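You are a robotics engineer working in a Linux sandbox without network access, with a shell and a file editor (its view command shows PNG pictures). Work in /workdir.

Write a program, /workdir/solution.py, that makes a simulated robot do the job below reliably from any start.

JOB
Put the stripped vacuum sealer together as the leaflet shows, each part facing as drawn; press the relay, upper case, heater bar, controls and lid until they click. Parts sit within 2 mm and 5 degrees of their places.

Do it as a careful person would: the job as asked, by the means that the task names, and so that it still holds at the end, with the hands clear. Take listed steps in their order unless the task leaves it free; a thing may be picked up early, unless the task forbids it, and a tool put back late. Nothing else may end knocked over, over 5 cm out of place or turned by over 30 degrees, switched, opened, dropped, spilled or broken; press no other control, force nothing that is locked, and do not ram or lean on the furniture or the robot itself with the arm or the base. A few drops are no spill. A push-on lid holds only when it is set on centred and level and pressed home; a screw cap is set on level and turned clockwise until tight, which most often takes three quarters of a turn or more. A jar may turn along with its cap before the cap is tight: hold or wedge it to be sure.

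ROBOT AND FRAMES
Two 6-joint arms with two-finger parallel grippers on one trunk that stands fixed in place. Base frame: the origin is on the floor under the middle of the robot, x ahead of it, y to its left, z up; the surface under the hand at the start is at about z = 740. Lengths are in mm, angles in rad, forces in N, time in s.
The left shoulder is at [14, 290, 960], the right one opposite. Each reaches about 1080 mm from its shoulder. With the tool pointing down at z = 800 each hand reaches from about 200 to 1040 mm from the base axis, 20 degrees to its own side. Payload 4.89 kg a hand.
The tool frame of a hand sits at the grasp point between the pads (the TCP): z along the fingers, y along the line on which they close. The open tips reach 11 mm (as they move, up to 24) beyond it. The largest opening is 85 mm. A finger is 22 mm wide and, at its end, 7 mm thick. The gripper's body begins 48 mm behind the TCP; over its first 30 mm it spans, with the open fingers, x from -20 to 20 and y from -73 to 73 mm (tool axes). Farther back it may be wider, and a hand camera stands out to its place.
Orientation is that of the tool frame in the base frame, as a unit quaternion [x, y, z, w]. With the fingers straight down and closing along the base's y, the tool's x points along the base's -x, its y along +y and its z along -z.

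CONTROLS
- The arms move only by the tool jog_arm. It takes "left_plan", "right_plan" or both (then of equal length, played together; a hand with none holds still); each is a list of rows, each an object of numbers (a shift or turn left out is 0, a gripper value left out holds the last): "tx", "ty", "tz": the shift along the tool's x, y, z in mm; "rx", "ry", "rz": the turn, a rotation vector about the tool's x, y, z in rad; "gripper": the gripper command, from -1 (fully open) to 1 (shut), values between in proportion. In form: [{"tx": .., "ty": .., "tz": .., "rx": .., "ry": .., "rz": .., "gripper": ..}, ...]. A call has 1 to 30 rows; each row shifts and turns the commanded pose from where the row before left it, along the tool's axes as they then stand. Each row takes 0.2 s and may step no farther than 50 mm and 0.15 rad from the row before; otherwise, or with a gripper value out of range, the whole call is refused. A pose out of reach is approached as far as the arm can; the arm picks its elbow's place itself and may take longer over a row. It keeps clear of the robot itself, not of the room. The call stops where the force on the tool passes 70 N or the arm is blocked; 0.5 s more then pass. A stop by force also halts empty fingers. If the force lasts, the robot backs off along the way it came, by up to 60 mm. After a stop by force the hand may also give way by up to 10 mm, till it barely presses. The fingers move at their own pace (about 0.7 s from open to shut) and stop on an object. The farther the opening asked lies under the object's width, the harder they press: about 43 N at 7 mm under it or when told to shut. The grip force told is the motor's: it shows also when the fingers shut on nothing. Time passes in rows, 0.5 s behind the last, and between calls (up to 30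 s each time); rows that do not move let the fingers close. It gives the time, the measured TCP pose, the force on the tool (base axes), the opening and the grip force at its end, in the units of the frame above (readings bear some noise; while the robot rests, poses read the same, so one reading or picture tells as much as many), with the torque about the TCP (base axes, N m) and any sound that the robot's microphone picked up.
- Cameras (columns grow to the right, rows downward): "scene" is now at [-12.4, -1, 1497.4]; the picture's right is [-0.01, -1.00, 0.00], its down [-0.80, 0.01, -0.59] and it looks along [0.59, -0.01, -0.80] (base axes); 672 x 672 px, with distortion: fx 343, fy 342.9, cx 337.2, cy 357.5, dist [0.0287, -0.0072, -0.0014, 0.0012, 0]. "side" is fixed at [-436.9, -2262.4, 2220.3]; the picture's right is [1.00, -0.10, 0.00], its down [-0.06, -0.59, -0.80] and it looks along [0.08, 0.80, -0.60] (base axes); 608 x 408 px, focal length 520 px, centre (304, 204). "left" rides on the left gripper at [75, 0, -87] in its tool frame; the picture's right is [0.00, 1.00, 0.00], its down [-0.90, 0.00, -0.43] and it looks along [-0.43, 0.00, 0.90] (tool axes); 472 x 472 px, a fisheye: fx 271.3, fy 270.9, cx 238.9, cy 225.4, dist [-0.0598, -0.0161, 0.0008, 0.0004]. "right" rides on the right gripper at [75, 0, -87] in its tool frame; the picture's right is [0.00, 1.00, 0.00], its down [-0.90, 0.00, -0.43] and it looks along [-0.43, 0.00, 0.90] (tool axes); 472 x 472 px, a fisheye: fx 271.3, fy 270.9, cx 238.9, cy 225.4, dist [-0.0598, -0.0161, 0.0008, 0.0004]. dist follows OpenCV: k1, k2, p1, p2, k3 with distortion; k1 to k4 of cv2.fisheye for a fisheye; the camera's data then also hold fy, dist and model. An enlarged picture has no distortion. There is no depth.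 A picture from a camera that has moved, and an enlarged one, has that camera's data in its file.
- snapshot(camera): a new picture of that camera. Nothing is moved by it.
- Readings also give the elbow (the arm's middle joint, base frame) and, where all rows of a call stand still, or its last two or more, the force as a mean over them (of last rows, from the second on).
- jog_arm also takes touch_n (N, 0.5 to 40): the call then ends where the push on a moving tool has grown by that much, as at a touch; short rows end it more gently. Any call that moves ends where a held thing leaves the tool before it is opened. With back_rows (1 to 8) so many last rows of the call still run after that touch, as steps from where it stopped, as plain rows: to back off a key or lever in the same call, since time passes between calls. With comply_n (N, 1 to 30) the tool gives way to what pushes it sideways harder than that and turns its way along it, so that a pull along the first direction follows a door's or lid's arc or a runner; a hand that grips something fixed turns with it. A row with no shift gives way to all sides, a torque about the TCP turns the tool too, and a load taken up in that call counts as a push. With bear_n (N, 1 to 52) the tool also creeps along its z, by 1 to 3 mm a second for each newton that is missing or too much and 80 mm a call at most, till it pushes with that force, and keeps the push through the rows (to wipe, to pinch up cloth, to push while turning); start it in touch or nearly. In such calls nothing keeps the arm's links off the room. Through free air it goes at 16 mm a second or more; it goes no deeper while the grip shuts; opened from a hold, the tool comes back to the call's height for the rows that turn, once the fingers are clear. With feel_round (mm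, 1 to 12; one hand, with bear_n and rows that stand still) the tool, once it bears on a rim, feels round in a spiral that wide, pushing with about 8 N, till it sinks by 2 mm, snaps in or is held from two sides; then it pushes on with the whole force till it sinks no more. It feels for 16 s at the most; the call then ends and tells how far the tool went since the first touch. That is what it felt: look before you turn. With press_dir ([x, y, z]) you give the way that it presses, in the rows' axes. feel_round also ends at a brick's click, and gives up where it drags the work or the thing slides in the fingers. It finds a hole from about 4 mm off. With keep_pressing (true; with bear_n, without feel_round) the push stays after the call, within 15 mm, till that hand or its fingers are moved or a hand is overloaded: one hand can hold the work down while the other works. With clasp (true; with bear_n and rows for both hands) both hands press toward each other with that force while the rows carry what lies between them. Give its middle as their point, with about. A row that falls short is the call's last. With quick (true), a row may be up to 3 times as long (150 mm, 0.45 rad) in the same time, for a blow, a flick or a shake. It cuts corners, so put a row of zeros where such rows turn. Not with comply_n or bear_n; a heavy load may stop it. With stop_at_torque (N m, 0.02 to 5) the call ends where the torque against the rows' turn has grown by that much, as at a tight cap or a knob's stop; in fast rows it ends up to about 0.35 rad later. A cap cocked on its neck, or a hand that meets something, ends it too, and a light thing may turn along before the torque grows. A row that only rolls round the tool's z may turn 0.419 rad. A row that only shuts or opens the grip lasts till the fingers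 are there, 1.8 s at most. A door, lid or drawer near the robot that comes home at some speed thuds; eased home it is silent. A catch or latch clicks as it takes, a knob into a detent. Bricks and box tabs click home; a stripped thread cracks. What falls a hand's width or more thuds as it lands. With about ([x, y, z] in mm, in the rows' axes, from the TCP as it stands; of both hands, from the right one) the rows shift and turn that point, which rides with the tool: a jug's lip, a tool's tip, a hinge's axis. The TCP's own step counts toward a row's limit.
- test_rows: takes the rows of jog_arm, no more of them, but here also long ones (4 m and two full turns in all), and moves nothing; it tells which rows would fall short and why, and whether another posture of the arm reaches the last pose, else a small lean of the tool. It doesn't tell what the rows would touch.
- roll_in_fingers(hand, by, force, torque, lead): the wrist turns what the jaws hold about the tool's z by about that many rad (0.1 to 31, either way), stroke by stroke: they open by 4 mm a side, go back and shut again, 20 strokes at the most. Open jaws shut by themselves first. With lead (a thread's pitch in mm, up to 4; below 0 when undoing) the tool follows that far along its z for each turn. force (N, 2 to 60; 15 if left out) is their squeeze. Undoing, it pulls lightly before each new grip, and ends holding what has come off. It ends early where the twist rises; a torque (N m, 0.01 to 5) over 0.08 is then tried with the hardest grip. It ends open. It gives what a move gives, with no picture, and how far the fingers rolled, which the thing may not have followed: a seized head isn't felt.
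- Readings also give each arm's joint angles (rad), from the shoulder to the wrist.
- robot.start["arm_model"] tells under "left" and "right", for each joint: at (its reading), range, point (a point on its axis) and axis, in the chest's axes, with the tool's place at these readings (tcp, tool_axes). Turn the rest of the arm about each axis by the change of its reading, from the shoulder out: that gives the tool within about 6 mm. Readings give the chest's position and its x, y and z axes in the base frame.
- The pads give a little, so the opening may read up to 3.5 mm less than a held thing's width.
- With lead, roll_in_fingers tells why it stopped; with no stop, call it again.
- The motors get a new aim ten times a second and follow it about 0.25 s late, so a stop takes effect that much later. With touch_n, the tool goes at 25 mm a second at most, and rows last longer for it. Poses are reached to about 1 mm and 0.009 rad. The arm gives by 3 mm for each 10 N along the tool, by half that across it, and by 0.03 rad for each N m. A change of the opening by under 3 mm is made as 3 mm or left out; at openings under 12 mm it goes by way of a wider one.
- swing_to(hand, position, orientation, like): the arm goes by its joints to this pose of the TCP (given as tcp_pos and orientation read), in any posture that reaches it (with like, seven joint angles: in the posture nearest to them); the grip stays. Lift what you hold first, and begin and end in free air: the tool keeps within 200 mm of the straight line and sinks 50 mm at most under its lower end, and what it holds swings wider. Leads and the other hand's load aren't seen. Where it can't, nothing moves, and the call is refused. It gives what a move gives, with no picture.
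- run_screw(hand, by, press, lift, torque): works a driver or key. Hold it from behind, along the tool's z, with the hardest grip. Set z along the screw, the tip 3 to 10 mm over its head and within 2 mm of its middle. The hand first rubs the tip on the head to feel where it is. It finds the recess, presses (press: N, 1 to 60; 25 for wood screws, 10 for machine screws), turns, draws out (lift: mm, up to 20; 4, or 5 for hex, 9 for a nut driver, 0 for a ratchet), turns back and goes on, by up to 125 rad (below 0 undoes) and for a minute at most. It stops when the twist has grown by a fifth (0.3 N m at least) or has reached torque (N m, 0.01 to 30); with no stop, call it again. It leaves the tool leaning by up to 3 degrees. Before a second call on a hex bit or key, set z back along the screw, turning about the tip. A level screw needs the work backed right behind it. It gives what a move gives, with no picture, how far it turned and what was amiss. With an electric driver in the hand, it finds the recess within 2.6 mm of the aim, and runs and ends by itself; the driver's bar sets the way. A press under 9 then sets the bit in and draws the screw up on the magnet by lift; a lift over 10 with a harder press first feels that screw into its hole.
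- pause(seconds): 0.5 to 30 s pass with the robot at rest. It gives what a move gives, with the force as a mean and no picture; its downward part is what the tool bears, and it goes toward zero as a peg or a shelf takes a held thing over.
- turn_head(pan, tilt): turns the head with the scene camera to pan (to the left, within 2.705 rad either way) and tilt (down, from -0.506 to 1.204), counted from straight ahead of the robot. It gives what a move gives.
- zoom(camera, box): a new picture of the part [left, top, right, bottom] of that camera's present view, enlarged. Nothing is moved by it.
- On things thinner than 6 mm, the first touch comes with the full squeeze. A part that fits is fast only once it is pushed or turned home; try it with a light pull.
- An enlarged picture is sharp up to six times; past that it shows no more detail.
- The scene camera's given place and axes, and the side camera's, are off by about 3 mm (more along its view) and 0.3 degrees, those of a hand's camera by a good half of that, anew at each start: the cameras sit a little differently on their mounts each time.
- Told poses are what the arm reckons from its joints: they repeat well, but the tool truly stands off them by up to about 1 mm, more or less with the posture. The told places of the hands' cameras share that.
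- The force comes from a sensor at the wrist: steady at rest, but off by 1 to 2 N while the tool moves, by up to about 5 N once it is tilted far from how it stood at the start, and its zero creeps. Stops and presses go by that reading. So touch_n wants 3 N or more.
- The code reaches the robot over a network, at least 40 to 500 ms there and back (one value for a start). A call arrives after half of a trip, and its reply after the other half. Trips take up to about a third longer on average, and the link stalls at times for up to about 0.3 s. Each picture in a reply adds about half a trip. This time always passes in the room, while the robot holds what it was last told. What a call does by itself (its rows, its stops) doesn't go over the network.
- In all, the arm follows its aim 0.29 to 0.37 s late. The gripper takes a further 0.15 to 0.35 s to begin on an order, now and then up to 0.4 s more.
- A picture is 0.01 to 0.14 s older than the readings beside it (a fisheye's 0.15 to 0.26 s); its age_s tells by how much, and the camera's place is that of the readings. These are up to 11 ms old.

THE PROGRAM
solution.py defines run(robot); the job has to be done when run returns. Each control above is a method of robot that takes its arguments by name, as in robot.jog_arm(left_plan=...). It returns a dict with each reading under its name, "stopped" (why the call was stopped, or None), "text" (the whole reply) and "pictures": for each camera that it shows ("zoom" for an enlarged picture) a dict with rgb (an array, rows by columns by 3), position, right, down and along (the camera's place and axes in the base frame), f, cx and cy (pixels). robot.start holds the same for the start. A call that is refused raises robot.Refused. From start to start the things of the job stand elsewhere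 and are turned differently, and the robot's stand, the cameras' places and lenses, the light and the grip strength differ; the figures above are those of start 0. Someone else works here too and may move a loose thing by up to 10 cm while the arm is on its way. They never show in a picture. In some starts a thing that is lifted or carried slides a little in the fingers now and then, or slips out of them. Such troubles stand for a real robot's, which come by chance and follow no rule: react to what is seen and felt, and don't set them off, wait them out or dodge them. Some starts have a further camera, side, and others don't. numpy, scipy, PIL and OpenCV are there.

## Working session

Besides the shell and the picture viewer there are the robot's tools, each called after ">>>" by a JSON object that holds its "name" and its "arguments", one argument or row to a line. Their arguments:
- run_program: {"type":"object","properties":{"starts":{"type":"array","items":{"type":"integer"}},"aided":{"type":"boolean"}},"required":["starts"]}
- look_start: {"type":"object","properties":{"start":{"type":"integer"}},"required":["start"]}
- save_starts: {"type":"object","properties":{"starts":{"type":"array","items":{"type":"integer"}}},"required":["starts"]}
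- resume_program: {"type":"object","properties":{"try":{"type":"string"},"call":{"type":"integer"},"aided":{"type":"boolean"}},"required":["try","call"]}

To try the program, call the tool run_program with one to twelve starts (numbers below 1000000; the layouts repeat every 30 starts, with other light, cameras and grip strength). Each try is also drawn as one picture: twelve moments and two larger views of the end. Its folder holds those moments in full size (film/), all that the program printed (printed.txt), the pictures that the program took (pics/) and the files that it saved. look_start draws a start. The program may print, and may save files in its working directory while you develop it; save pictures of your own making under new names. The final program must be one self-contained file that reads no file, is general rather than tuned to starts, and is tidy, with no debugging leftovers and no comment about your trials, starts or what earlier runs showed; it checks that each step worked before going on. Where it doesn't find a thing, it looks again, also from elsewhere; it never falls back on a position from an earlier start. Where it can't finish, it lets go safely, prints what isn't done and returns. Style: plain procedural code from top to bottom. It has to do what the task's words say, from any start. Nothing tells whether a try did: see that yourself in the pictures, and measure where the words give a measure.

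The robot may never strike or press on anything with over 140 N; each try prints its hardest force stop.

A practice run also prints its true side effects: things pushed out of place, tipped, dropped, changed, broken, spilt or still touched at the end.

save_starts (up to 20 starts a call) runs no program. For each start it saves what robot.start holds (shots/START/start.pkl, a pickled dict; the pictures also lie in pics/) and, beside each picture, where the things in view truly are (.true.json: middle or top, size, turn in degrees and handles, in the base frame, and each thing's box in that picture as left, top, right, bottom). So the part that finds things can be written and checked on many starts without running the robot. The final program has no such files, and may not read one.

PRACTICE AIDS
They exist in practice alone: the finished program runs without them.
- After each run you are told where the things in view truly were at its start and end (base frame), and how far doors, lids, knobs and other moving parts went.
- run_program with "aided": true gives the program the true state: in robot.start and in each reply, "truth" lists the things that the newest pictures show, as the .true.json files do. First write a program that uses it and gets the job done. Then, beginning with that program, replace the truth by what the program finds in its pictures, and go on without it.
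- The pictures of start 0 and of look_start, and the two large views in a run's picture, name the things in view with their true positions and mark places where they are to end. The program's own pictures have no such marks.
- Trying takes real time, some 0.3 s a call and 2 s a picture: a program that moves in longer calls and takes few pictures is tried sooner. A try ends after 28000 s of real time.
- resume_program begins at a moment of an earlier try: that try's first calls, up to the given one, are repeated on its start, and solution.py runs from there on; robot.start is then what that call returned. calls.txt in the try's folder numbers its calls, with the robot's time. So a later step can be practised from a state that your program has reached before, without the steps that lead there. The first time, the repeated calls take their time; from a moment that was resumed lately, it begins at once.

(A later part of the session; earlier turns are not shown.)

View /workdir/pics/m.png

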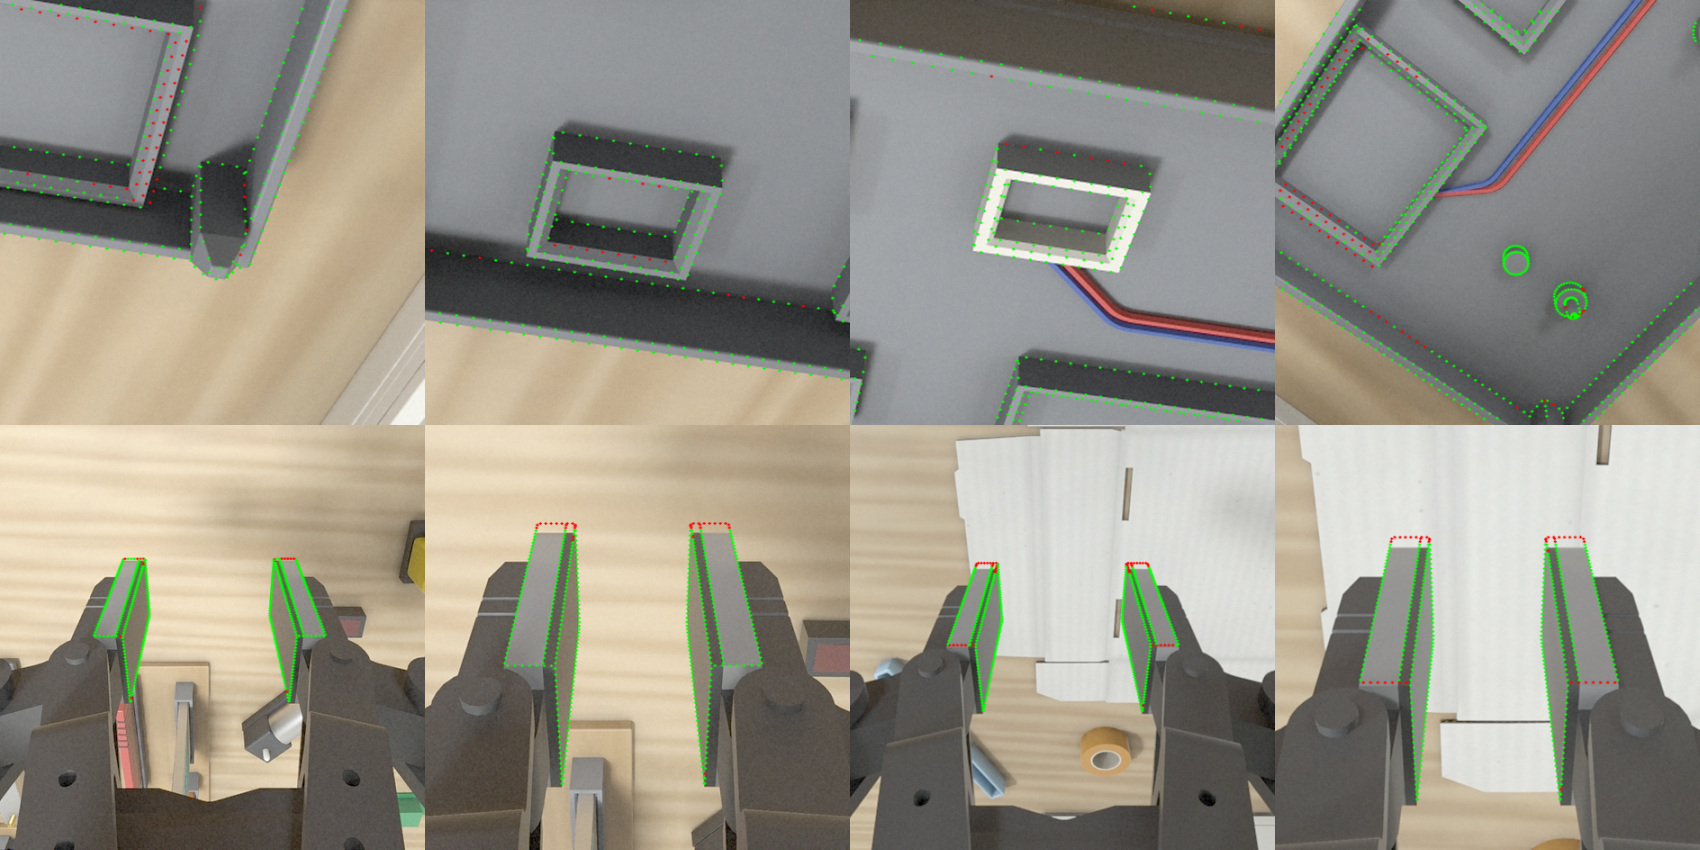

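```bash
cd /workdir && ls -la . src dev runs shots | head -100 && cat src/a_geom.py
```

```text
.:
total 40
drwxr-xr-x  8 agent agent 4096 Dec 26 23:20 .
drwxr-xr-x 22 root  root  4096 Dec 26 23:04 ..
drwxr-xr-x  2 agent agent 4096 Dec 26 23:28 dev
drwxr-xr-x  2 agent agent 4096 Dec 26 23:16 pics
drwxr-xr-x  7 agent agent 4096 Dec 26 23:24 runs
drwxr-xr-x 12 agent agent 4096 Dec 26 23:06 shots
-rw-r--r--  1 agent agent 7335 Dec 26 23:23 solution.py
drwxr-xr-x  2 agent agent 4096 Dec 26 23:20 src
drwxr-xr-x  3 agent agent 4096 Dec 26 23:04 start0

dev:
total 76
drwxr-xr-x 2 agent agent 4096 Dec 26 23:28 .
drwxr-xr-x 8 agent agent 4096 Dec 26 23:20 ..
-rw-r--r-- 1 agent agent 4611 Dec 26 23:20 ba.py
-rw-r--r-- 1 agent agent 1051 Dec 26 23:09 e1.py
-rw-r--r-- 1 agent agent  969 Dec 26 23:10 e2.py
-rw-r--r-- 1 agent agent 2452 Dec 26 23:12 e3.py
-rw-r--r-- 1 agent agent 4463 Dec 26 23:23 e4.py
-rw-r--r-- 1 agent agent 2719 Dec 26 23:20 m1.py
-rw-r--r-- 1 agent agent  859 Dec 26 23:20 m2.py
-rw-r--r-- 1 agent agent 3795 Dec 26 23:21 m3.pkl
-rw-r--r-- 1 agent agent 3269 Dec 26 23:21 m3.py
-rw-r--r-- 1 agent agent 2187 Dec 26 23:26 m4.py
-rw-r--r-- 1 agent agent  922 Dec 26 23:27 m5.py
-rw-r--r-- 1 agent agent 1792 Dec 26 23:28 m6.py
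-rw-r--r-- 1 agent agent 1020 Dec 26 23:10 mont.py
-rw-r--r-- 1 agent agent 1913 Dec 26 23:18 rect.py
-rw-r--r-- 1 agent agent 2872 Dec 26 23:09 xlib.py

runs:
total 28
drwxr-xr-x 7 agent agent 4096 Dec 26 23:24 .
drwxr-xr-x 8 agent agent 4096 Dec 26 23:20 ..
drwxr-xr-x 4 agent agent 4096 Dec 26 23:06 002_start0
drwxr-xr-x 4 agent agent 4096 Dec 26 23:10 003_start0
drwxr-xr-x 4 agent agent 4096 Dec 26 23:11 004_start0
drwxr-xr-x 4 agent agent 4096 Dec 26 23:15 005_start0
drwxr-xr-x 4 agent agent 4096 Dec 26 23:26 006_start0

shots:
total 48
drwxr-xr-x 12 agent agent 4096 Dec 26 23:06 .
drwxr-xr-x  8 agent agent 4096 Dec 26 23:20 ..
drwxr-xr-x  3 agent agent 4096 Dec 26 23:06 0
drwxr-xr-x  3 agent agent 4096 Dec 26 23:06 1
drwxr-xr-x  3 agent agent 4096 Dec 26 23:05 2
drwxr-xr-x  3 agent agent 4096 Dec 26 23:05 3
drwxr-xr-x  3 agent agent 4096 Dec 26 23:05 4
drwxr-xr-x  3 agent agent 4096 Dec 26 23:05 5
drwxr-xr-x  3 agent agent 4096 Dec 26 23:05 6
drwxr-xr-x  3 agent agent 4096 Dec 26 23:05 7
drwxr-xr-x  3 agent agent 4096 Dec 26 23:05 8
drwxr-xr-x  3 agent agent 4096 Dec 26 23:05 9

src:
total 20
drwxr-xr-x 2 agent agent  4096 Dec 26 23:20 .
drwxr-xr-x 8 agent agent  4096 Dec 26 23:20 ..
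-rw-r--r-- 1 agent agent 10842 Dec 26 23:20 a_geom.py
import cv2
import numpy as np
from scipy.spatial.transform import Rotation

# ---------------------------------------------------------------- poses


def spin(vector):
    return Rotation.from_rotvec(np.asarray(vector, float)).as_matrix()


def spin_of(matrix):
    return Rotation.from_matrix(matrix[:3, :3]).as_rotvec()


def pose(place=(0, 0, 0), axes=None):
    result = np.eye(4)
    result[:3, 3] = place
    if axes is not None:
        result[:3, :3] = axes
    return result


def flat(x, y, z, yaw=0.0):
    return pose((x, y, z), spin((0, 0, yaw)))


def carry(frame, points):
    return np.asarray(points, float) @ frame[:3, :3].T + frame[:3, 3]


def unit(vectors):
    return vectors / np.maximum(np.linalg.norm(vectors, axis=-1, keepdims=True), 1e-9)


def wrap(angle):
    return (angle + np.pi) % (2 * np.pi) - np.pi


inverse = np.linalg.inv

# ---------------------------------------------------------------- shapes
# A shape is a list of pieces. A piece has bounding planes (it hides what lies behind it), edges, or both.
# An edge is a row: its two ends, the normals of its two faces, and 1 where it shows as a crease.


def prism(rings, colour=None, drawn=True):
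    """A convex solid through a stack of equally long, anticlockwise rings of points."""
    rings = np.asarray(rings, float)
    after = np.roll(rings, -1, 1)
    count = rings.shape[1]
    sides = unit(np.cross(after[:-1] - rings[:-1] + after[1:] - rings[1:], rings[1:] - rings[:-1]))
    axis = unit(np.cross(rings[0, 1] - rings[0, 0], rings[0, 2] - rings[0, 1]))
    caps = np.tile(axis, (1, count, 1))
    layers = np.concatenate([-caps, sides, caps])
    around = np.concatenate([rings, after, layers[:-1], layers[1:]], -1).reshape(-1, 12)
    upward = np.concatenate([rings[:-1], rings[1:], np.roll(sides, 1, 1), sides], -1).reshape(-1, 12)
    edges = np.vstack([around, upward])
    edges = np.column_stack([edges, (edges[:, 6:9] * edges[:, 9:12]).sum(1) < 0.8])
    normals = np.vstack([sides.reshape(-1, 3), -axis, axis])
    anchors = np.vstack([rings[:-1].reshape(-1, 3), rings[0, 0], rings[-1, 0]])
    return dict(planes=np.column_stack([normals, (normals * anchors).sum(1)]), corners=rings.reshape(-1, 3),
                edges=edges if drawn else edges[:0], colour=colour)


def oblong(x, y, length, width, z, cut=0.0):
    a, b = length / 2, width / 2
    if not cut:
        return [(x + a, y - b, z), (x + a, y + b, z), (x - a, y + b, z), (x - a, y - b, z)]
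    return [(x + u, y + v, z) for u, v in ((a, cut - b), (a, b - cut), (a - cut, b), (cut - a, b),
                                           (-a, b - cut), (-a, cut - b), (cut - a, -b), (a - cut, -b))]


def block(x, y, length, width, low, high, colour=None, foot=0.0, head=0.0, cut=0.0, drawn=True):
    """An upright box, with chamfers round its foot and head and on its upright edges."""
    steps = ([(low, foot)] if foot else []) + [(low + foot, 0), (high - head, 0)] + ([(high, head)] if head else [])
    return prism([oblong(x, y, length - 2 * i, width - 2 * i, z, cut) for z, i in steps], colour, drawn)


def drum(x, y, steps, colour=None, lying=False):
    """A round solid through (height, radius) steps; a lying one has its axis along x, at (y, z) = (x, y)."""
    turns = np.arange(32) * np.pi / 16
    rings = np.array([np.column_stack([x + r * np.cos(turns), y + r * np.sin(turns), z + 0 * turns])
                      for z, r in steps])
    return prism(rings[..., [2, 0, 1]] if lying else rings, colour)


def lines(points, closed=True, normal=(0, 0, 1)):
    points = np.asarray(points, float)
    ends = np.column_stack([points, np.roll(points, -1, 0)])[:None if closed else -1]
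    return dict(edges=np.column_stack([ends, np.tile([*normal, *normal, 1], (len(ends), 1))]))


def circle(x, y, z, radius):
    turns = np.arange(16) * np.pi / 8
    return lines(np.column_stack([x + radius * np.cos(turns), y + radius * np.sin(turns), z + 0 * turns]))


def slab(x, y, length, width, low, high, holes, colour=None):
    """The hiding pieces of a plate with holes (x, y, length, width) right through it."""
    cuts = sorted({y - width / 2, y + width / 2} | {h[1] + s * h[3] / 2 for h in holes for s in (-1, 1)})
    pieces = []
    for near, far in zip(cuts, cuts[1:]):
        crossed = sorted(h for h in holes if abs((near + far) / 2 - h[1]) < h[3] / 2)
        ends = [x - length / 2] + [h[0] + s * h[2] / 2 for h in crossed for s in (-1, 1)] + [x + length / 2]
        pieces += [block((a + b) / 2, (near + far) / 2, b - a, far - near, low, high, colour, drawn=False)
                   for a, b in zip(ends[::2], ends[1::2])]
    return pieces


def recess(x, y, length, width, low, high):
    return [lines(oblong(x, y, length, width, z)) for z in (low, high)]


def hollow(x, y, length, width, inner_length, inner_width, low, high, colour=None, floor=None):
    """Four walls round a hole."""
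    return ([dict(edges=block(x, y, length, width, low, high)['edges'])]
            + recess(x, y, inner_length, inner_width, low if floor is None else floor, high)
            + slab(x, y, length, width, low, high, [(x, y, inner_length, inner_width)], colour))


def shape(pieces, spacing):
    """Join the pieces and set points along their edges."""
    solids = [p for p in pieces if 'planes' in p]
    edges = np.vstack([p['edges'] for p in pieces])
    lengths = np.linalg.norm(edges[:, 3:6] - edges[:, :3], axis=1)
    counts = np.maximum(np.round(lengths / spacing), 1).astype(int)
    index = np.repeat(np.arange(len(edges)), counts)
    share = np.concatenate([(np.arange(n) + 0.5) / n for n in counts])
    rows = edges[index]
    corners = np.vstack([p['corners'] for p in solids])
    return dict(edges=edges, index=index, share=share, solids=solids, corners=corners,
                points=rows[:, :3] + share[:, None] * (rows[:, 3:6] - rows[:, :3]),
                ways=unit(rows[:, 3:6] - rows[:, :3]), faces=rows[:, 6:12].reshape(-1, 2, 3),
                crease=rows[:, 12] > 0, weight=np.minimum((lengths / counts / spacing)[index], 1),
                planes=np.vstack([p['planes'] for p in solids]),
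                starts=np.cumsum([0] + [len(p['planes']) for p in solids[:-1]]),
                middle=(corners.min(0) + corners.max(0)) / 2, size=np.ptp(corners, axis=0))


def hidden(model, points, eye):
    """Which points the model hides from an eye, all in the model's frame."""
    normals, offsets = model['planes'][:, :3], model['planes'][:, 3]
    rays = unit(eye - points)
    gap = offsets - 0.05 - points @ normals.T
    rate = rays @ normals.T
    reach = gap / np.where(np.abs(rate) < 1e-9, 1e-9, rate)
    enter = np.maximum.reduceat(np.where(rate <= -1e-9, reach, 0), model['starts'], 1)
    leave = np.minimum.reduceat(np.where(rate > -1e-9, reach, 1e9), model['starts'], 1)
    return (leave > np.maximum(enter, 0) + 0.02).any(1)


def in_sight(model, frame, eye, others=()):
    """The indices of the model's edge points that an eye sees, past the other (model, frame) pairs."""
    local = carry(inverse(frame), eye)
    facing = np.einsum('ijk,ik->ij', model['faces'], local - model['points']) > 0
    seen = np.flatnonzero((facing[:, 0] != facing[:, 1]) | (model['crease'] & facing.any(1)))
    seen = seen[~hidden(model, model['points'][seen], local)]
    for other, place in others:
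        back = inverse(place)
        seen = seen[~hidden(other, carry(back @ frame, model['points'][seen]), carry(back, eye))]
    return seen


# ---------------------------------------------------------------- fitting shapes to pictures
# A view holds a picture without distortion: image, f, centre and the camera's frame.


def project(view, points):
    local = carry(inverse(view['frame']), points)
    return view['f'] * local[..., :2] / np.maximum(local[..., 2:], 1) + view['centre']


def sample(image, pixels):
    grid = pixels.astype(np.float32).reshape(len(pixels), -1, 2)
    found = cv2.remap(image, grid, None, cv2.INTER_LINEAR, borderMode=cv2.BORDER_REPLICATE)
    return found.reshape(pixels.shape[:-1] + image.shape[2:])


def edges_in(view, model, frame, others=()):
    """The visible edge points that lie within the picture: indices, places, pixels and pixel normals."""
    seen = in_sight(model, frame, view['frame'][:3, 3], others)
    points = carry(frame, model['points'][seen])
    pixels = project(view, points)
    along = project(view, points + model['ways'][seen] @ frame[:3, :3].T) - pixels
    keep = ((pixels > 4) & (pixels < len(view['image']) - 5)).all(1)
    return seen[keep], points[keep], pixels[keep], unit(along[keep])[:, ::-1] * (1, -1)


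def contrast(view, pixels, normals, reach):
    """How clear an edge there is, from 0 to 1, at each whole pixel across the given edge points."""
    across = np.arange(-reach - 2, reach + 3)[None, :, None, None] * normals[:, None, None]
    along = np.array([-3, -1.5, 0, 1.5, 3])[None, None, :, None] * (normals[:, ::-1] * (1, -1))[:, None, None]
    profile = sample(view['image'], pixels[:, None, None] + across + along).mean(2)
    slope = np.linalg.norm(profile[:, 2:] - profile[:, :-2], axis=-1)
    before, here, after = slope[:, :-2], slope[:, 1:-1], slope[:, 2:]
    peak = (here >= before) & (here > after)
    offset = np.arange(-reach, reach + 1) + 0.5 * (after - before) / np.maximum(2 * here - before - after, 1e-6)
    return np.where(peak, here ** 2 / (here ** 2 + view['grain'] ** 2), 0), np.where(peak, offset, 0)


def match(view, pixels, normals, spread):
    """For each edge point, the offset of the likeliest edge in the picture and the trust in it."""
    clear, offset = contrast(view, pixels, normals, int(2.5 * spread) + 1)
    merit = clear * np.exp(-0.5 * (offset / spread) ** 2)
    best = (np.arange(len(pixels)), merit.argmax(1))
    return offset[best], merit[best]


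def pull(view, points, normals):
    """How far each edge point moves across its edge, in pixels, for a shift in space."""
    local = carry(inverse(view['frame']), points)
    slope = np.column_stack([normals, -(normals * local[:, :2]).sum(1) / local[:, 2]])
    return (slope * view['f'] / local[:, 2:]) @ view['frame'][:3, :3].T


def nudge(frame, pivot, step):
    turn = spin(step[3:])
    return pose(pivot + step[:3] - turn @ pivot, turn) @ frame


def make_view(picture, frame=None):
    if frame is None:
        frame = pose(picture['position'], np.column_stack([picture[k] for k in ('right', 'down', 'along')]))
        frame[:3, :3] = spin(spin_of(frame))
    image = cv2.GaussianBlur((picture['rgb'].astype(np.float32) + 8) ** 0.7, (0, 0), 0.8)
    slope = np.linalg.norm(cv2.blur(image[:, 2:] - image[:, :-2], (1, 7)), axis=-1)
    return dict(frame=frame, f=picture['f'], centre=np.array([picture['cx'], picture['cy']]) - 0.5,
                rgb=picture['rgb'], image=image, grain=3.5 * float(np.percentile(slope, 40)) + 0.1)
```

```bash
cd /workdir && cat dev/ba.py dev/m1.py dev/m3.py dev/m4.py dev/m6.py dev/xlib.py
```

```text
import sys,pickle
sys.path.insert(0,'/workdir/src');sys.path.insert(0,'/workdir/dev')
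from a_geom import *
from mont import mont
np.set_printoptions(precision=2,suppress=True,linewidth=200)
def draw(view,model,frame,others=(),gam=0.7,s=1):
    im=(255*(view['rgb']/255.)**gam).astype('u1')
    if s!=1: im=cv2.resize(im,None,fx=s,fy=s,interpolation=cv2.INTER_CUBIC)
    seen,pts,px,n=edges_in(view,model,frame,others)
    if len(px):
        o,m=match(view,px,n,1.5)
        for p,k in zip(px,m):
            c=(0,255,0) if k>.4 else (255,0,0)
            cv2.circle(im,tuple(int(round(x)) for x in ((p+.5)*s-.5)*16),14,c,-1,cv2.LINE_AA,4)
    return im
def ba(items,mounts,spreads=(6,4,3,2,1.5,1.2,1.2),free_mount=True,view_sig=0.25,pvar=3.0):
    """items: dict(name, fn, par(dict), free(list), frame, pics, spacing, sig(6))"""
    for it in items:
        it.setdefault('vc',[np.zeros(6) for p in it['pics']])
        it.setdefault('views',[make_view(p) for p in it['pics']])
        it.setdefault('told',[v['frame'].copy() for v in it['views']])
        it.setdefault('frame0',it['frame'].copy()); it['par0']=dict(it['par'])
    hands=list(mounts)
    for sp in spreads:
        n=6*len(hands)
        for it in items: it['o']=n; n+=6+len(it['free'])+6*len(it['pics'])
        H=np.zeros((n,n));g=np.zeros(n)
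        for k,h in enumerate(hands):
            w=np.array([2,2,2,.005,.005,.005])**-2.*(1 if free_mount else 1e9)
            H[6*k:6*k+6,6*k:6*k+6]+=np.diag(w)
            if free_mount: g[6*k:6*k+6]-=w*mounts[h]
        for it in items:
            m=it['model']=shape(it['fn'](**it['par']),it['spacing']);F=it['frame'];o=it['o'];nf=len(it['free'])
            D=[]
            for k in it['free']:
                q=dict(it['par']);q[k]+=1e-3
                e=np.vstack([p['edges'] for p in it['fn'](**q)])[m['index']]
                D.append(((e[:,:3]+m['share'][:,None]*(e[:,3:6]-e[:,:3]))-m['points'])@F[:3,:3].T/1e-3)
            w=np.array(it.get('sig',[5,5,.3,1e-4,1e-4,.1]))**-2.
            H[o:o+6,o:o+6]+=np.diag(w); g[o:o+6]-=w*np.r_[F[:3,3]-it['frame0'][:3,3],spin_of(F@inverse(it['frame0']))]
            for j,k in enumerate(it['free']): H[o+6+j,o+6+j]+=pvar**-2; g[o+6+j]-=(it['par'][k]-it['par0'][k])/pvar**2
            res=[];mer=[]
            for j,(p,v) in enumerate(zip(it['pics'],it['views'])):
                mo=mounts[p['hand']]+it['vc'][j]
                v['frame']=it['told'][j]@pose(mo[:3],spin(mo[3:]))
                ov=o+6+nf+6*j
                w=np.array([view_sig]*3+[view_sig*2e-3]*3)**-2.
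                H[ov:ov+6,ov:ov+6]+=np.diag(w);g[ov:ov+6]-=w*it['vc'][j]
                seen,pts,px,nr=edges_in(v,m,F,it.get('others',()))
                if len(seen)<3: continue
                off,merit=match(v,px,nr,sp)
                J=pull(v,pts,nr);Rc=v['frame'][:3,:3]
                Jc=-np.column_stack([J@Rc,np.cross(pts-v['frame'][:3,3],J)@Rc])
                A=np.column_stack([Jc,J,np.cross(pts-F[:3,3],J)]+[(J*d[seen]).sum(1) for d in D]+[Jc])
                k=6*hands.index(p['hand'])
                idx=np.r_[k:k+6,o:o+6+nf,ov:ov+6]
                w=merit*m['weight'][seen]/(0.7*sp)**2*.5
                H[np.ix_(idx,idx)]+=A.T@(A*w[:,None]);g[idx]+=A.T@(w*off)
                res.append((w*off**2).sum()/w.sum());mer.append(np.average(merit,weights=m['weight'][seen]))
            it['rms']=np.sqrt(res);it['merit']=np.array(mer)
        x=np.linalg.solve(H,g);C=np.sqrt(np.diag(np.linalg.inv(H)))
        for k,h in enumerate(hands): mounts[h]=mounts[h]+x[6*k:6*k+6]
        for it in items:
            o=it['o'];nf=len(it['free'])
            it['frame']=nudge(it['frame'],it['frame'][:3,3],x[o:o+6])
            for j,k in enumerate(it['free']): it['par'][k]+=x[o+6+j]
            it['sd']={k:C[o+6+j] for j,k in enumerate(it['free'])}
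            for j in range(len(it['pics'])): it['vc'][j]+=x[o+6+nf+6*j:o+12+nf+6*j]
    for it in items: it['model']=shape(it['fn'](**it['par']),it['spacing'])
    return C[:6*len(hands)]
def report(items,mounts):
    for h,m in mounts.items(): print(h,'mount',m[:3],m[3:]*1e3)
    for it in items:
        F=it['frame']
        print(it['name'],F[:3,3],'yaw %.2f'%np.degrees(np.arctan2(F[1,0],F[0,0])),'rms %.2f merit'%it['rms'].mean(),it['merit'][:8],'vc %.2f'%np.std(np.array(it['vc'])[:,:3]))
        if it['free']: print('    ',' '.join(f"{k}={it['par'][k]:.2f}"+('?' if it['sd'][k]>.15 else '') for k in it['free']))
def show(items,path,cols=4,scale=1,gam=.7,n=99):
    mont([draw(v,it['model'],it['frame'],it.get('others',()),gam) for it in items for v in it['views'][:n]],cols,path,scale)
from ba import *
L=pickle.load(open('runs/005_start0/log.pkl','rb'))
def pics(t): return [p for p in L if p['tag']==t]
r=np.radians
def valve(l=22,w=18,h=26,b0=10,b1=16,nr=2.5,nh=35,nx=0,f=1.2):
    return [block(0,0,l,w,0,h,foot=f),block(0,0,l+.2,w+.2,b0,b1),drum(nx,0,[(h,nr),(nh-1.2,nr),(nh,nr-1.)])]
def transformer(l=46,w=36,bh=6,cl=44,cw=16,h=38,yl=30,yw=34,y0=8,y1=34,f=1.2):
    return [block(0,0,l,w,0,bh,foot=f),block(0,0,cl,cw,bh,h),block(0,0,yl,yw,y0,y1,foot=1.3,head=1.3,cut=1.3)]
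def pump(l=84,w=28,bh=5,hx=28,hl=28,hw=28,hh=27,nx=30,nr=2.5,nh=35,cz=17,cr=12,c0=-40,f=1.2):
    return [block(0,0,l,w,0,bh,foot=f),block(hx,0,hl,hw,bh,hh,head=.6),drum(nx,0,[(hh,nr),(nh-1.2,nr),(nh,nr-1.)]),drum(0,cz,[(c0,cr),(hx-hl/2,cr)],lying=True)]
def key(l=20,w=14,h=14,f=1.2): return [block(0,0,l,w,0,h,foot=f)]
def display(l=44,w=20,h=14,f=1.2,sl=36,sw=14): return [block(0,0,l,w,0,h,foot=f),lines(oblong(0,0,sl,sw,h))]
def can(rad=9,h=20,f=1.2): return [drum(0,0,[(0,rad-f),(f,rad),(h,rad)])]
def board(l=100,w=36,t=1.6,bl=24,bw=22,h=16,hx=42,hy=11,hr=2.5,cx=30,cy=8,cr=3.5,ch=12,kx=22,ky=10,kl=10,kw=6,kh=3.5):
    return [block(0,0,l,w,0,t),block(0,0,bl,bw,t,h)]+[q for s in(-1,1) for q in (circle(s*hx,s*hy,t,hr),drum(s*cx,-s*cy,[(t,cr),(ch,cr)]),block(s*kx,s*ky,kl,kw,t,kh))]
def pipe(d=30,rad=6.5,h=17,tz=12,tr=4.5): return [drum(s*d,0,[(0,rad),(h,rad)]) for s in(-1,1)]+[drum(0,tz,[(-d,tr),(d,tr)],lying=True)]
def heater(l=200,w=10,h=12,sl=194,sw=3,f=1.2): return [block(0,0,l,w,0,h,foot=f),lines(oblong(0,0,sl,sw,h))]
def gasket(l=200,w=36,h=12,il=184,iw=20): return hollow(0,0,l,w,il,iw,0,h)
def tray(l=180,w=16,h=14,il=175,iw=11,fl=2.5): return hollow(0,0,l,w,il,iw,0,h,floor=fl)
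def lid(l=230,w=60,z0=12,h=20,tx=85,ty=35,tl=12,tw=12,t0=12,t1=20):
    return [block(0,0,l,w,z0,h,head=.8)]+[block(s*tx,ty,tl,tw,t0,t1) for s in (-1,1)]
import inspect
def item(name,fn,x,y,yaw,spacing=1.5,fixed=(),**kw):
    par={k:float(v.default) for k,v in inspect.signature(fn).parameters.items()};par.update(kw)
    return dict(name=name,fn=fn,par=par,free=[k for k in par if k not in fixed and fixed!='all'],frame=flat(x,y,740,r(yaw)),pics=pics(name),spacing=spacing)
if __name__=='__main__':
    mounts=dict(right=np.zeros(6),left=np.zeros(6))
    its=[item('valve',valve,508,-288,-26),item('transformer',transformer,463,-365,-179),item('pump',pump,618,-453,-41),item('green',key,894,-340,78),item('filter',can,579,-276,0),
    item('board',board,760,-324,-89),item('pipe',pipe,823,-459,33),item('heater',heater,632,316,-6),item('gasket',gasket,779,247,173),item('tray',tray,644,440,27)]
    ba(its,mounts,spreads=(12,10,8,6,6,4,4,3,2,1.5,1.2,1.2),pvar=1.)
    report(its,mounts)
    show(its,'pics/m.png',5,.7,n=2)
from m1 import *
def lid(l=232,w=55,z0=16,h=23,tx=85,ty=33,tl=14,tw=12,t0=12,t1=19,hd=1.):
    return [block(0,0,l,w,z0,h,head=hd,cut=1.)]+[block(s*tx,ty,tl,tw,t0,t1) for s in (-1,1)]
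def lower(l=280,w=132,h=16,wall=3,fl=3,tx=-94,ty=40,px=0,py=40,vx=88,vy=40,rx=48,ry=-25,fx=100,fy=-25,bx=-52,by=-25,ph=9,pw=6,pi=2.5,rh=10,rw=7.5,ri=2.5,sh=9,sr=4.5,s2=3.7,cx=133,cy=59,cw=7,ch=24,cz=28,ct=3):
    out=hollow(0,0,l,w,l-2*wall,w-2*wall,0,h,floor=fl)+[block(0,0,l,w,0,fl,drawn=False)]
    for x,y,a,b in ((tx,ty,46,36),(px,py,84,28),(vx,vy,22,18),(fx,fy,18,18)): out+=hollow(x,y,a+pw,b+pw,a+pi,b+pi,fl,ph)
    out+=hollow(rx,ry,20+rw,15+rw,20+ri,15+ri,fl,rh)
    for s in (-1,1):
        out+=[drum(bx+42*s,by+11*s,[(fl,sr),(sh,sr)]),drum(bx+42*s,by-11*s,[(fl,s2),(sh,s2)])]
    return out
def upper(l=280,w=132,h=24,H=44,y0=15,dx=-30,dy=41.5,dl=45,dw=21,dd=7,k1=32,k2=67,k3=102,ky=41.5,kl=21,kw=15,kd=7,nx=-98,ny=41.5,nr=3,nh=52,hx=85,hy=6.5,hl=15,hw=7,gy=-21,gl=201,gw=37,gd=4,ty=-21,tl=181,tw=17,td=10,by=-55,bl=201,bw=11,bd=7,ox=110,oy=-30,ol=7,ow=13,cx=128,cy=-30,cl=13,cw=25,cd=8):
    top=[(dx,dy,dl,dw,dd)]+[(k,ky,kl,kw,kd) for k in (k1,k2,k3)]
    deck=[(0,gy,gl,gw,gd),(0,by,bl,bw,bd)]+[q for s in(-1,1) for q in ((s*hx,hy,hl,hw,10),(s*ox,oy,ol,ow,10),(s*cx,cy,cl,cw,cd))]
    out=[block(0,0,l,w,0,h-11,drawn=False),lines(oblong(0,0,l,w,0))]
    prof=[(-w/2,0),(-w/2,h),(y0,h),(y0,H),(w/2,H),(w/2,0)]
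    for s in(-1,1): out.append(lines([(s*l/2,y,z) for y,z in prof],False,(s*.7,0,.7)))
    for y,z in prof[1:-1]: out.append(lines([(-l/2,y,z),(l/2,y,z)],False))
    for *q,d in top: out+=recess(*q,H-d,H)
    for *q,d in deck: out+=recess(*q,h-d,h)
    out+=recess(0,ty,tl,tw,h-td,h-gd)
    out+=slab(0,0,l,w,h-11,h-gd,[q[:4] for q in deck[1:]]+[(0,ty,tl,tw)])+slab(0,0,l,w,h-gd,h,[q[:4] for q in deck])
    out+=slab(0,(y0+w/2)/2,l,w/2-y0,h,H,[q[:4] for q in top])
    out.append(drum(nx,ny,[(H,nr),(nh-1,nr),(nh,nr-1)]))
    return out
def relay(l=20,w=15,h=20,f=1.2): return [block(0,0,l,w,0,h,foot=f)]
if __name__=='__main__':
    mounts=dict(right=np.array([0.11,-0.16,1.71,-1.3e-3,0,-.4e-3]),left=np.array([-0.13,-2.95,1.07,1e-3,-3e-3,0]))
    its=[item('lid',lid,671,153.5,3.5),item('lower',lower,542,-50,-173,3),item('upper',upper,796.7,-44.7,-89,3),
    item('blue',key,535,-215,-39),item('display',display,522,-426,90),item('knob',can,632,-228,0,rad=12,h=14)]
    for it in its[3:]:
        best=None
        for dx in (-3,0,3):
          for dy in (-3,0,3):
           for a in ((0,) if it['name']!='blue' else (-30,0,30,60,90,120)):
            j=dict(it,free=[],frame=flat(dx,dy,0)@it['frame']@flat(0,0,0,r(a)),pics=it['pics'][:2]);ba([j],dict(mounts),(12,8,6,4,2),False)
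            if best is None or j['merit'].mean()>best['merit'].mean(): best=j
        it['frame']=best['frame']
    ba(its,mounts,spreads=(6,6,4,4,3,3,2,2,1.5,1.2,1.2),pvar=1.)
    report(its,mounts)
    pickle.dump(([{k:it[k] for k in ('name','par','frame')} for it in its],mounts),open('dev/m3.pkl','wb'))
    mont([draw(it['views'][j],it['model'],it['frame'],(),g) for it,j,g in [(its[0],2,.6),(its[0],3,.6),(its[0],5,.6),(its[1],4,.6),(its[1],5,.6),(its[1],11,.6),(its[2],1,1.2),(its[2],3,1.2),(its[2],9,1.2),(its[3],0,.7),(its[4],0,.7),(its[5],0,.7)]],4,'pics/m.png',.9)
from m1 import *
import m1
L2=pickle.load(open('runs/006_start0/log.pkl','rb'))
def lower(l=280,w=132,h=20,wall=3,fl=4,tx=-94,ty=40,px=0,py=40,vx=90,vy=40,rx=48,ry=-25,fx=100,fy=-25,bx=-52,by=-25,ph=10,pw=7,pi=3,pj=1,pk=1.,rh=12,rw=8,ri=3,sh=10,sr=4.5,s2=3.5,cx=132.5,cy=58.5,cw=8,ch=20,cz=28,ct=4,pr=2,pz=16,pt=19):
    out=hollow(0,0,l,w,l-2*wall,w-2*wall,0,h,floor=fl)+[block(0,0,l,w,0,fl,drawn=False)]
    for x,y,a,b,H,W,I in ((tx,ty,46,36,ph,pw,pi),(px,py,84,28,ph,pw,pi),(vx,vy,22,18,ph,pw,pi),(fx,fy,18,18,ph,pw,pi),(rx,ry,20,15,rh,rw,ri)):
        out+=[dict(edges=block(x,y,a+W,b+W,fl,H)['edges']),lines(oblong(x,y,a+I,b+I,H))]+recess(x,y,a+pj,b+pj,fl,H-pk)+slab(x,y,a+W,b+W,fl,H-pk,[(x,y,a+pj,b+pj)])+slab(x,y,a+W,b+W,H-pk,H,[(x,y,a+I,b+I)])
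    for s in (-1,1):
        out+=[drum(bx+42*s,by+11*s,[(fl,sr),(sh,sr)]),drum(bx+42*s,by-11*s,[(fl,s2),(sh,s2)]),drum(bx+42*s,by+11*s,[(sh,pr),(pz,pr),(pt,.6)])]
        for t in (-1,1): out.append(prism([oblong(s*cx,t*cy,c,c,z) for c,z in ((cw,fl),(cw,ch),(ct,cz))]))
    return out
def lid(l=232,w=56,z0=15,h=23,tx=85,ty=34,tl=14,tw=12,t0=12,t1=20,py=35,pl=14,pw=6,hx=111,hy=-2,hl=5,hw=12):
    return [block(0,0,l,w,z0,h,head=.6,foot=.6,cut=.6)]+[q for s in (-1,1) for q in (block(s*tx,ty,tl,tw,t0,t1,head=.6,cut=.6),block(s*tx,py,pl,pw,0,t0,foot=1),block(s*hx,hy,hl,hw,0,z0,foot=1))]
if __name__=='__main__':
    mounts=dict(right=np.array([0.11,-0.16,1.9,-1.3e-3,0,-.4e-3]),left=np.array([-0.13,-2.95,1.07,1e-3,-3e-3,0]))
    a=item('lower',lower,542.7,-50.3,-172.85,3,fixed=('l','w','pk','pj'));a['pics']=a['pics']+[p for p in L2 if p['tag']=='lowobl'];a['sig']=[5,5,.05,1e-4,1e-4,.1]
    b=item('lid',lid,671.4,153.6,3.25);b['pics']=b['pics']+[p for p in L2 if p['tag']=='lidobl']
    its=[a,b,item('heater',heater,631.8,315.1,-5.65,3,'all',f=.6,h=11.8),item('board',board,761.05,-323.96,-88.8,2,'all',t=1.2,bl=23.7,bw=23.7,h=15.6,kx=24,ky=8,kh=2,cr=3.9,ch=12.4)]
    ba(its,mounts,spreads=(4,4,3,3,2,2,1.5,1.5,1.2,1.2),pvar=.7)
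    report(its,mounts)
    mont([draw(it['views'][j],it['model'],it['frame'],(),g) for it,j,g in [(a,16,.6),(a,18,.6),(a,20,.6),(a,21,.6),(a,22,.6),(a,5,.6),(b,6,.6),(b,7,.6)]],4,'pics/m.png',.9)
from m1 import *
from m4 import lower,lid
from m3 import upper
L2=pickle.load(open('runs/006_start0/log.pkl','rb'))
L3=pickle.load(open('runs/003_start0/log.pkl','rb'))
def tip(w): return -33.2+np.sqrt(57.5**2-(w/2-5.6)**2)
def mk(w):
    def pads(pw=22,pl=37.5,t=7.,t1=1.7,dz=0,dw=0,dx=0,tl=0):
        z=tip(w)+dz;out=[]
        for s in (-1,1):
            y=lambda d,k:s*(w/2+dw+d+tl*k)
            b=prism([oblong(dx,y(t/2,0),pw,t,z-pl),oblong(dx,y(t/2,1),pw,t,z)]);b['edges']=b['edges'][:0]
            x=dx+pw/2
            out+=[b,lines([(x,y(0,0),z-pl),(x,y(t,0),z-pl),(x,y(t,1),z),(x,y(0,1),z)],True,(1,0,0)),lines([(x,y(t1,0),z-pl),(x,y(t1,1),z)],False,(1,0,0)),
              lines([(x,y(0,0),z-pl),(x-pw,y(0,0),z-pl),(x-pw,y(0,1),z),(x,y(0,1),z)],False,(0,-s,0))]
        return out
    return pads
if __name__=='__main__':
    mounts=dict(right=np.array([0.11,-0.16,1.5,-1.3e-3,0,-.4e-3]),left=np.array([-0.13,-2.95,1.07,1e-3,-3e-3,0]))
    a=item('lower',lower,542.7,-50.3,-172.85,3,fixed=('l','w','pk','pj'),ph=12,rh=12,fl=5.5,pw=6.5,rw=6.5,sh=10.5,sr=4.8,s2=3.8,ch=22,ct=3,cx=132.8,cy=58.8);a['pics']=a['pics']+[p for p in L2 if p['tag']=='lowobl'];a['sig']=[5,5,.5,1e-4,1e-4,.1]
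    ba([a],mounts,spreads=(3,2,2,1.5,1.5,1.2,1.2),pvar=.7)
    report([a],mounts)
    its=[]
    for p in L2[:6]+[L3[4],L3[6]]:
        it=item('pads',mk(p['width']),0,0,0,1.);it['pics']=[p];it['frame']=pose(p['tcp'],p['R']);it['sig']=[.01,.01,.01,.0003,.0003,.0003];its.append(it)
    ba(its,mounts,spreads=(8,6,4,4,3,3,2,2,1.5,1.5,1.2,1.2),pvar=1.,view_sig=.03,free_mount=False)
    report(its,mounts)
    mont([draw(it['views'][j],it['model'],it['frame'],(),g) for it,j,g in [(a,16,.6),(a,20,.6),(a,21,.6),(a,5,.6),(its[1],0,.5),(its[2],0,.5),(its[4],0,.5),(its[5],0,.5)]],4,'pics/m.png',.9)
import numpy as np, cv2, pickle, time
from scipy.spatial.transform import Rotation as Ro
np.set_printoptions(precision=2, suppress=True, linewidth=200)
S={}
LOG=[]
def upd(r):
    for k,v in r.items():
        if k not in('pictures',): S[k]=v
    return r
def pose(h):
    return np.array(S[h+'_tcp_pos'],float), Ro.from_quat(S[h+'_orientation']).as_matrix()
def Rz(a): return Ro.from_rotvec([0,0,a]).as_matrix()
def Ry(a): return Ro.from_rotvec([0,a,0]).as_matrix()
def Rx(a): return Ro.from_rotvec([a,0,0]).as_matrix()
DOWN=np.diag([-1.,1,-1])
def down(yaw,tilt=0): return Rz(np.radians(yaw))@DOWN@Ry(np.radians(tilt))
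def rows_to(p0,R0,p1,R1,step=45,turn=0.14,n=None,g=None):
    rv=Ro.from_matrix(R0.T@R1).as_rotvec()
    if n is None: n=int(max(1,np.ceil(np.linalg.norm(p1-p0)/step),np.ceil(np.linalg.norm(rv)/turn)))
    rows=[];R=R0
    for i in range(n):
        t=R.T@(p1-p0)/n
        row=dict(tx=t[0],ty=t[1],tz=t[2],rx=rv[0]/n,ry=rv[1]/n,rz=rv[2]/n)
        row={k:float(v) for k,v in row.items()}
        if g is not None: row['gripper']=float(g)
        rows.append(row); R=R@Ro.from_rotvec(rv/n).as_matrix()
    return rows
def move(robot,h,p,R=None,g=None,**kw):
    p0,R0=pose(h); p=np.array(p,float)
    if R is None: R=R0
    k2={k:kw.pop(k) for k in ('step','turn','n') if k in kw}
    rows=rows_to(p0,R0,p,R,g=g,**k2)
    for i in range(0,len(rows),30):
        r=upd(robot.jog_arm(**{h+'_plan':rows[i:i+30]},**kw))
    p1,R1=pose(h)
    print('move',h,p,'err',p1-p,np.degrees(Ro.from_matrix(R1@R.T).as_rotvec()),'F',S[h+'_contact_force'],'w',S[h+'_width'],S[h+'_gripper_force'],'stop',r['stopped'],'t',S['t'])
    return r
def grip(robot,h,g):
    r=upd(robot.jog_arm(**{h+'_plan':[dict(gripper=float(g))]}))
    print('grip',h,g,'w',S[h+'_width'],S[h+'_gripper_force'],'t',S['t'])
    return r
def fish(h,P):
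    p,R=pose(h)
    q=R.T@(np.atleast_2d(P)-p).T-np.array([[75],[0],[-88.]])
    c=np.array([[0,1,0],[-.903,0,-.43],[-.43,0,.903]])@q
    r=np.hypot(c[0],c[1]); th=np.arctan2(r,c[2])
    d=th*(1-.0598*th**2-.0161*th**4+.0008*th**6+.0004*th**8)
    return np.stack([238.9+271.3*d*c[0]/np.maximum(r,1e-9),225.4+270.9*d*c[1]/np.maximum(r,1e-9)],1)
def zoom_at(robot,h,P,rad,tag=''):
    P=np.array(P,float)
    pts=P+rad*np.array([[1,0,0],[-1,0,0],[0,1,0],[0,-1,0],[0,0,1],[0,0,-1]])
    u=fish(h,pts); c=fish(h,P)[0]; s=min(235,max(39.5,np.abs(u-c).max()))
    c=np.clip(c,s,472-s)
    return zoom(robot,h,[c[0]-s,c[1]-s,c[0]+s,c[1]+s],tag)
def zoom(robot,h,box,tag=''):
    r=robot.zoom(camera=h,box=[int(round(x)) for x in box])
    pic=dict(r['pictures']['zoom']); pic['tag']=tag; pic['box']=box; pic['hand']=h
    if h!='scene': pic['tcp'],pic['R']=pose(h); pic['width']=S[h+'_width']; pic['joints']=S[h+'_joint angles']
    pic['truth']=r.get('truth')
    LOG.append(pic)
    return pic
def save(): pickle.dump(LOG,open('log.pkl','wb'))
```

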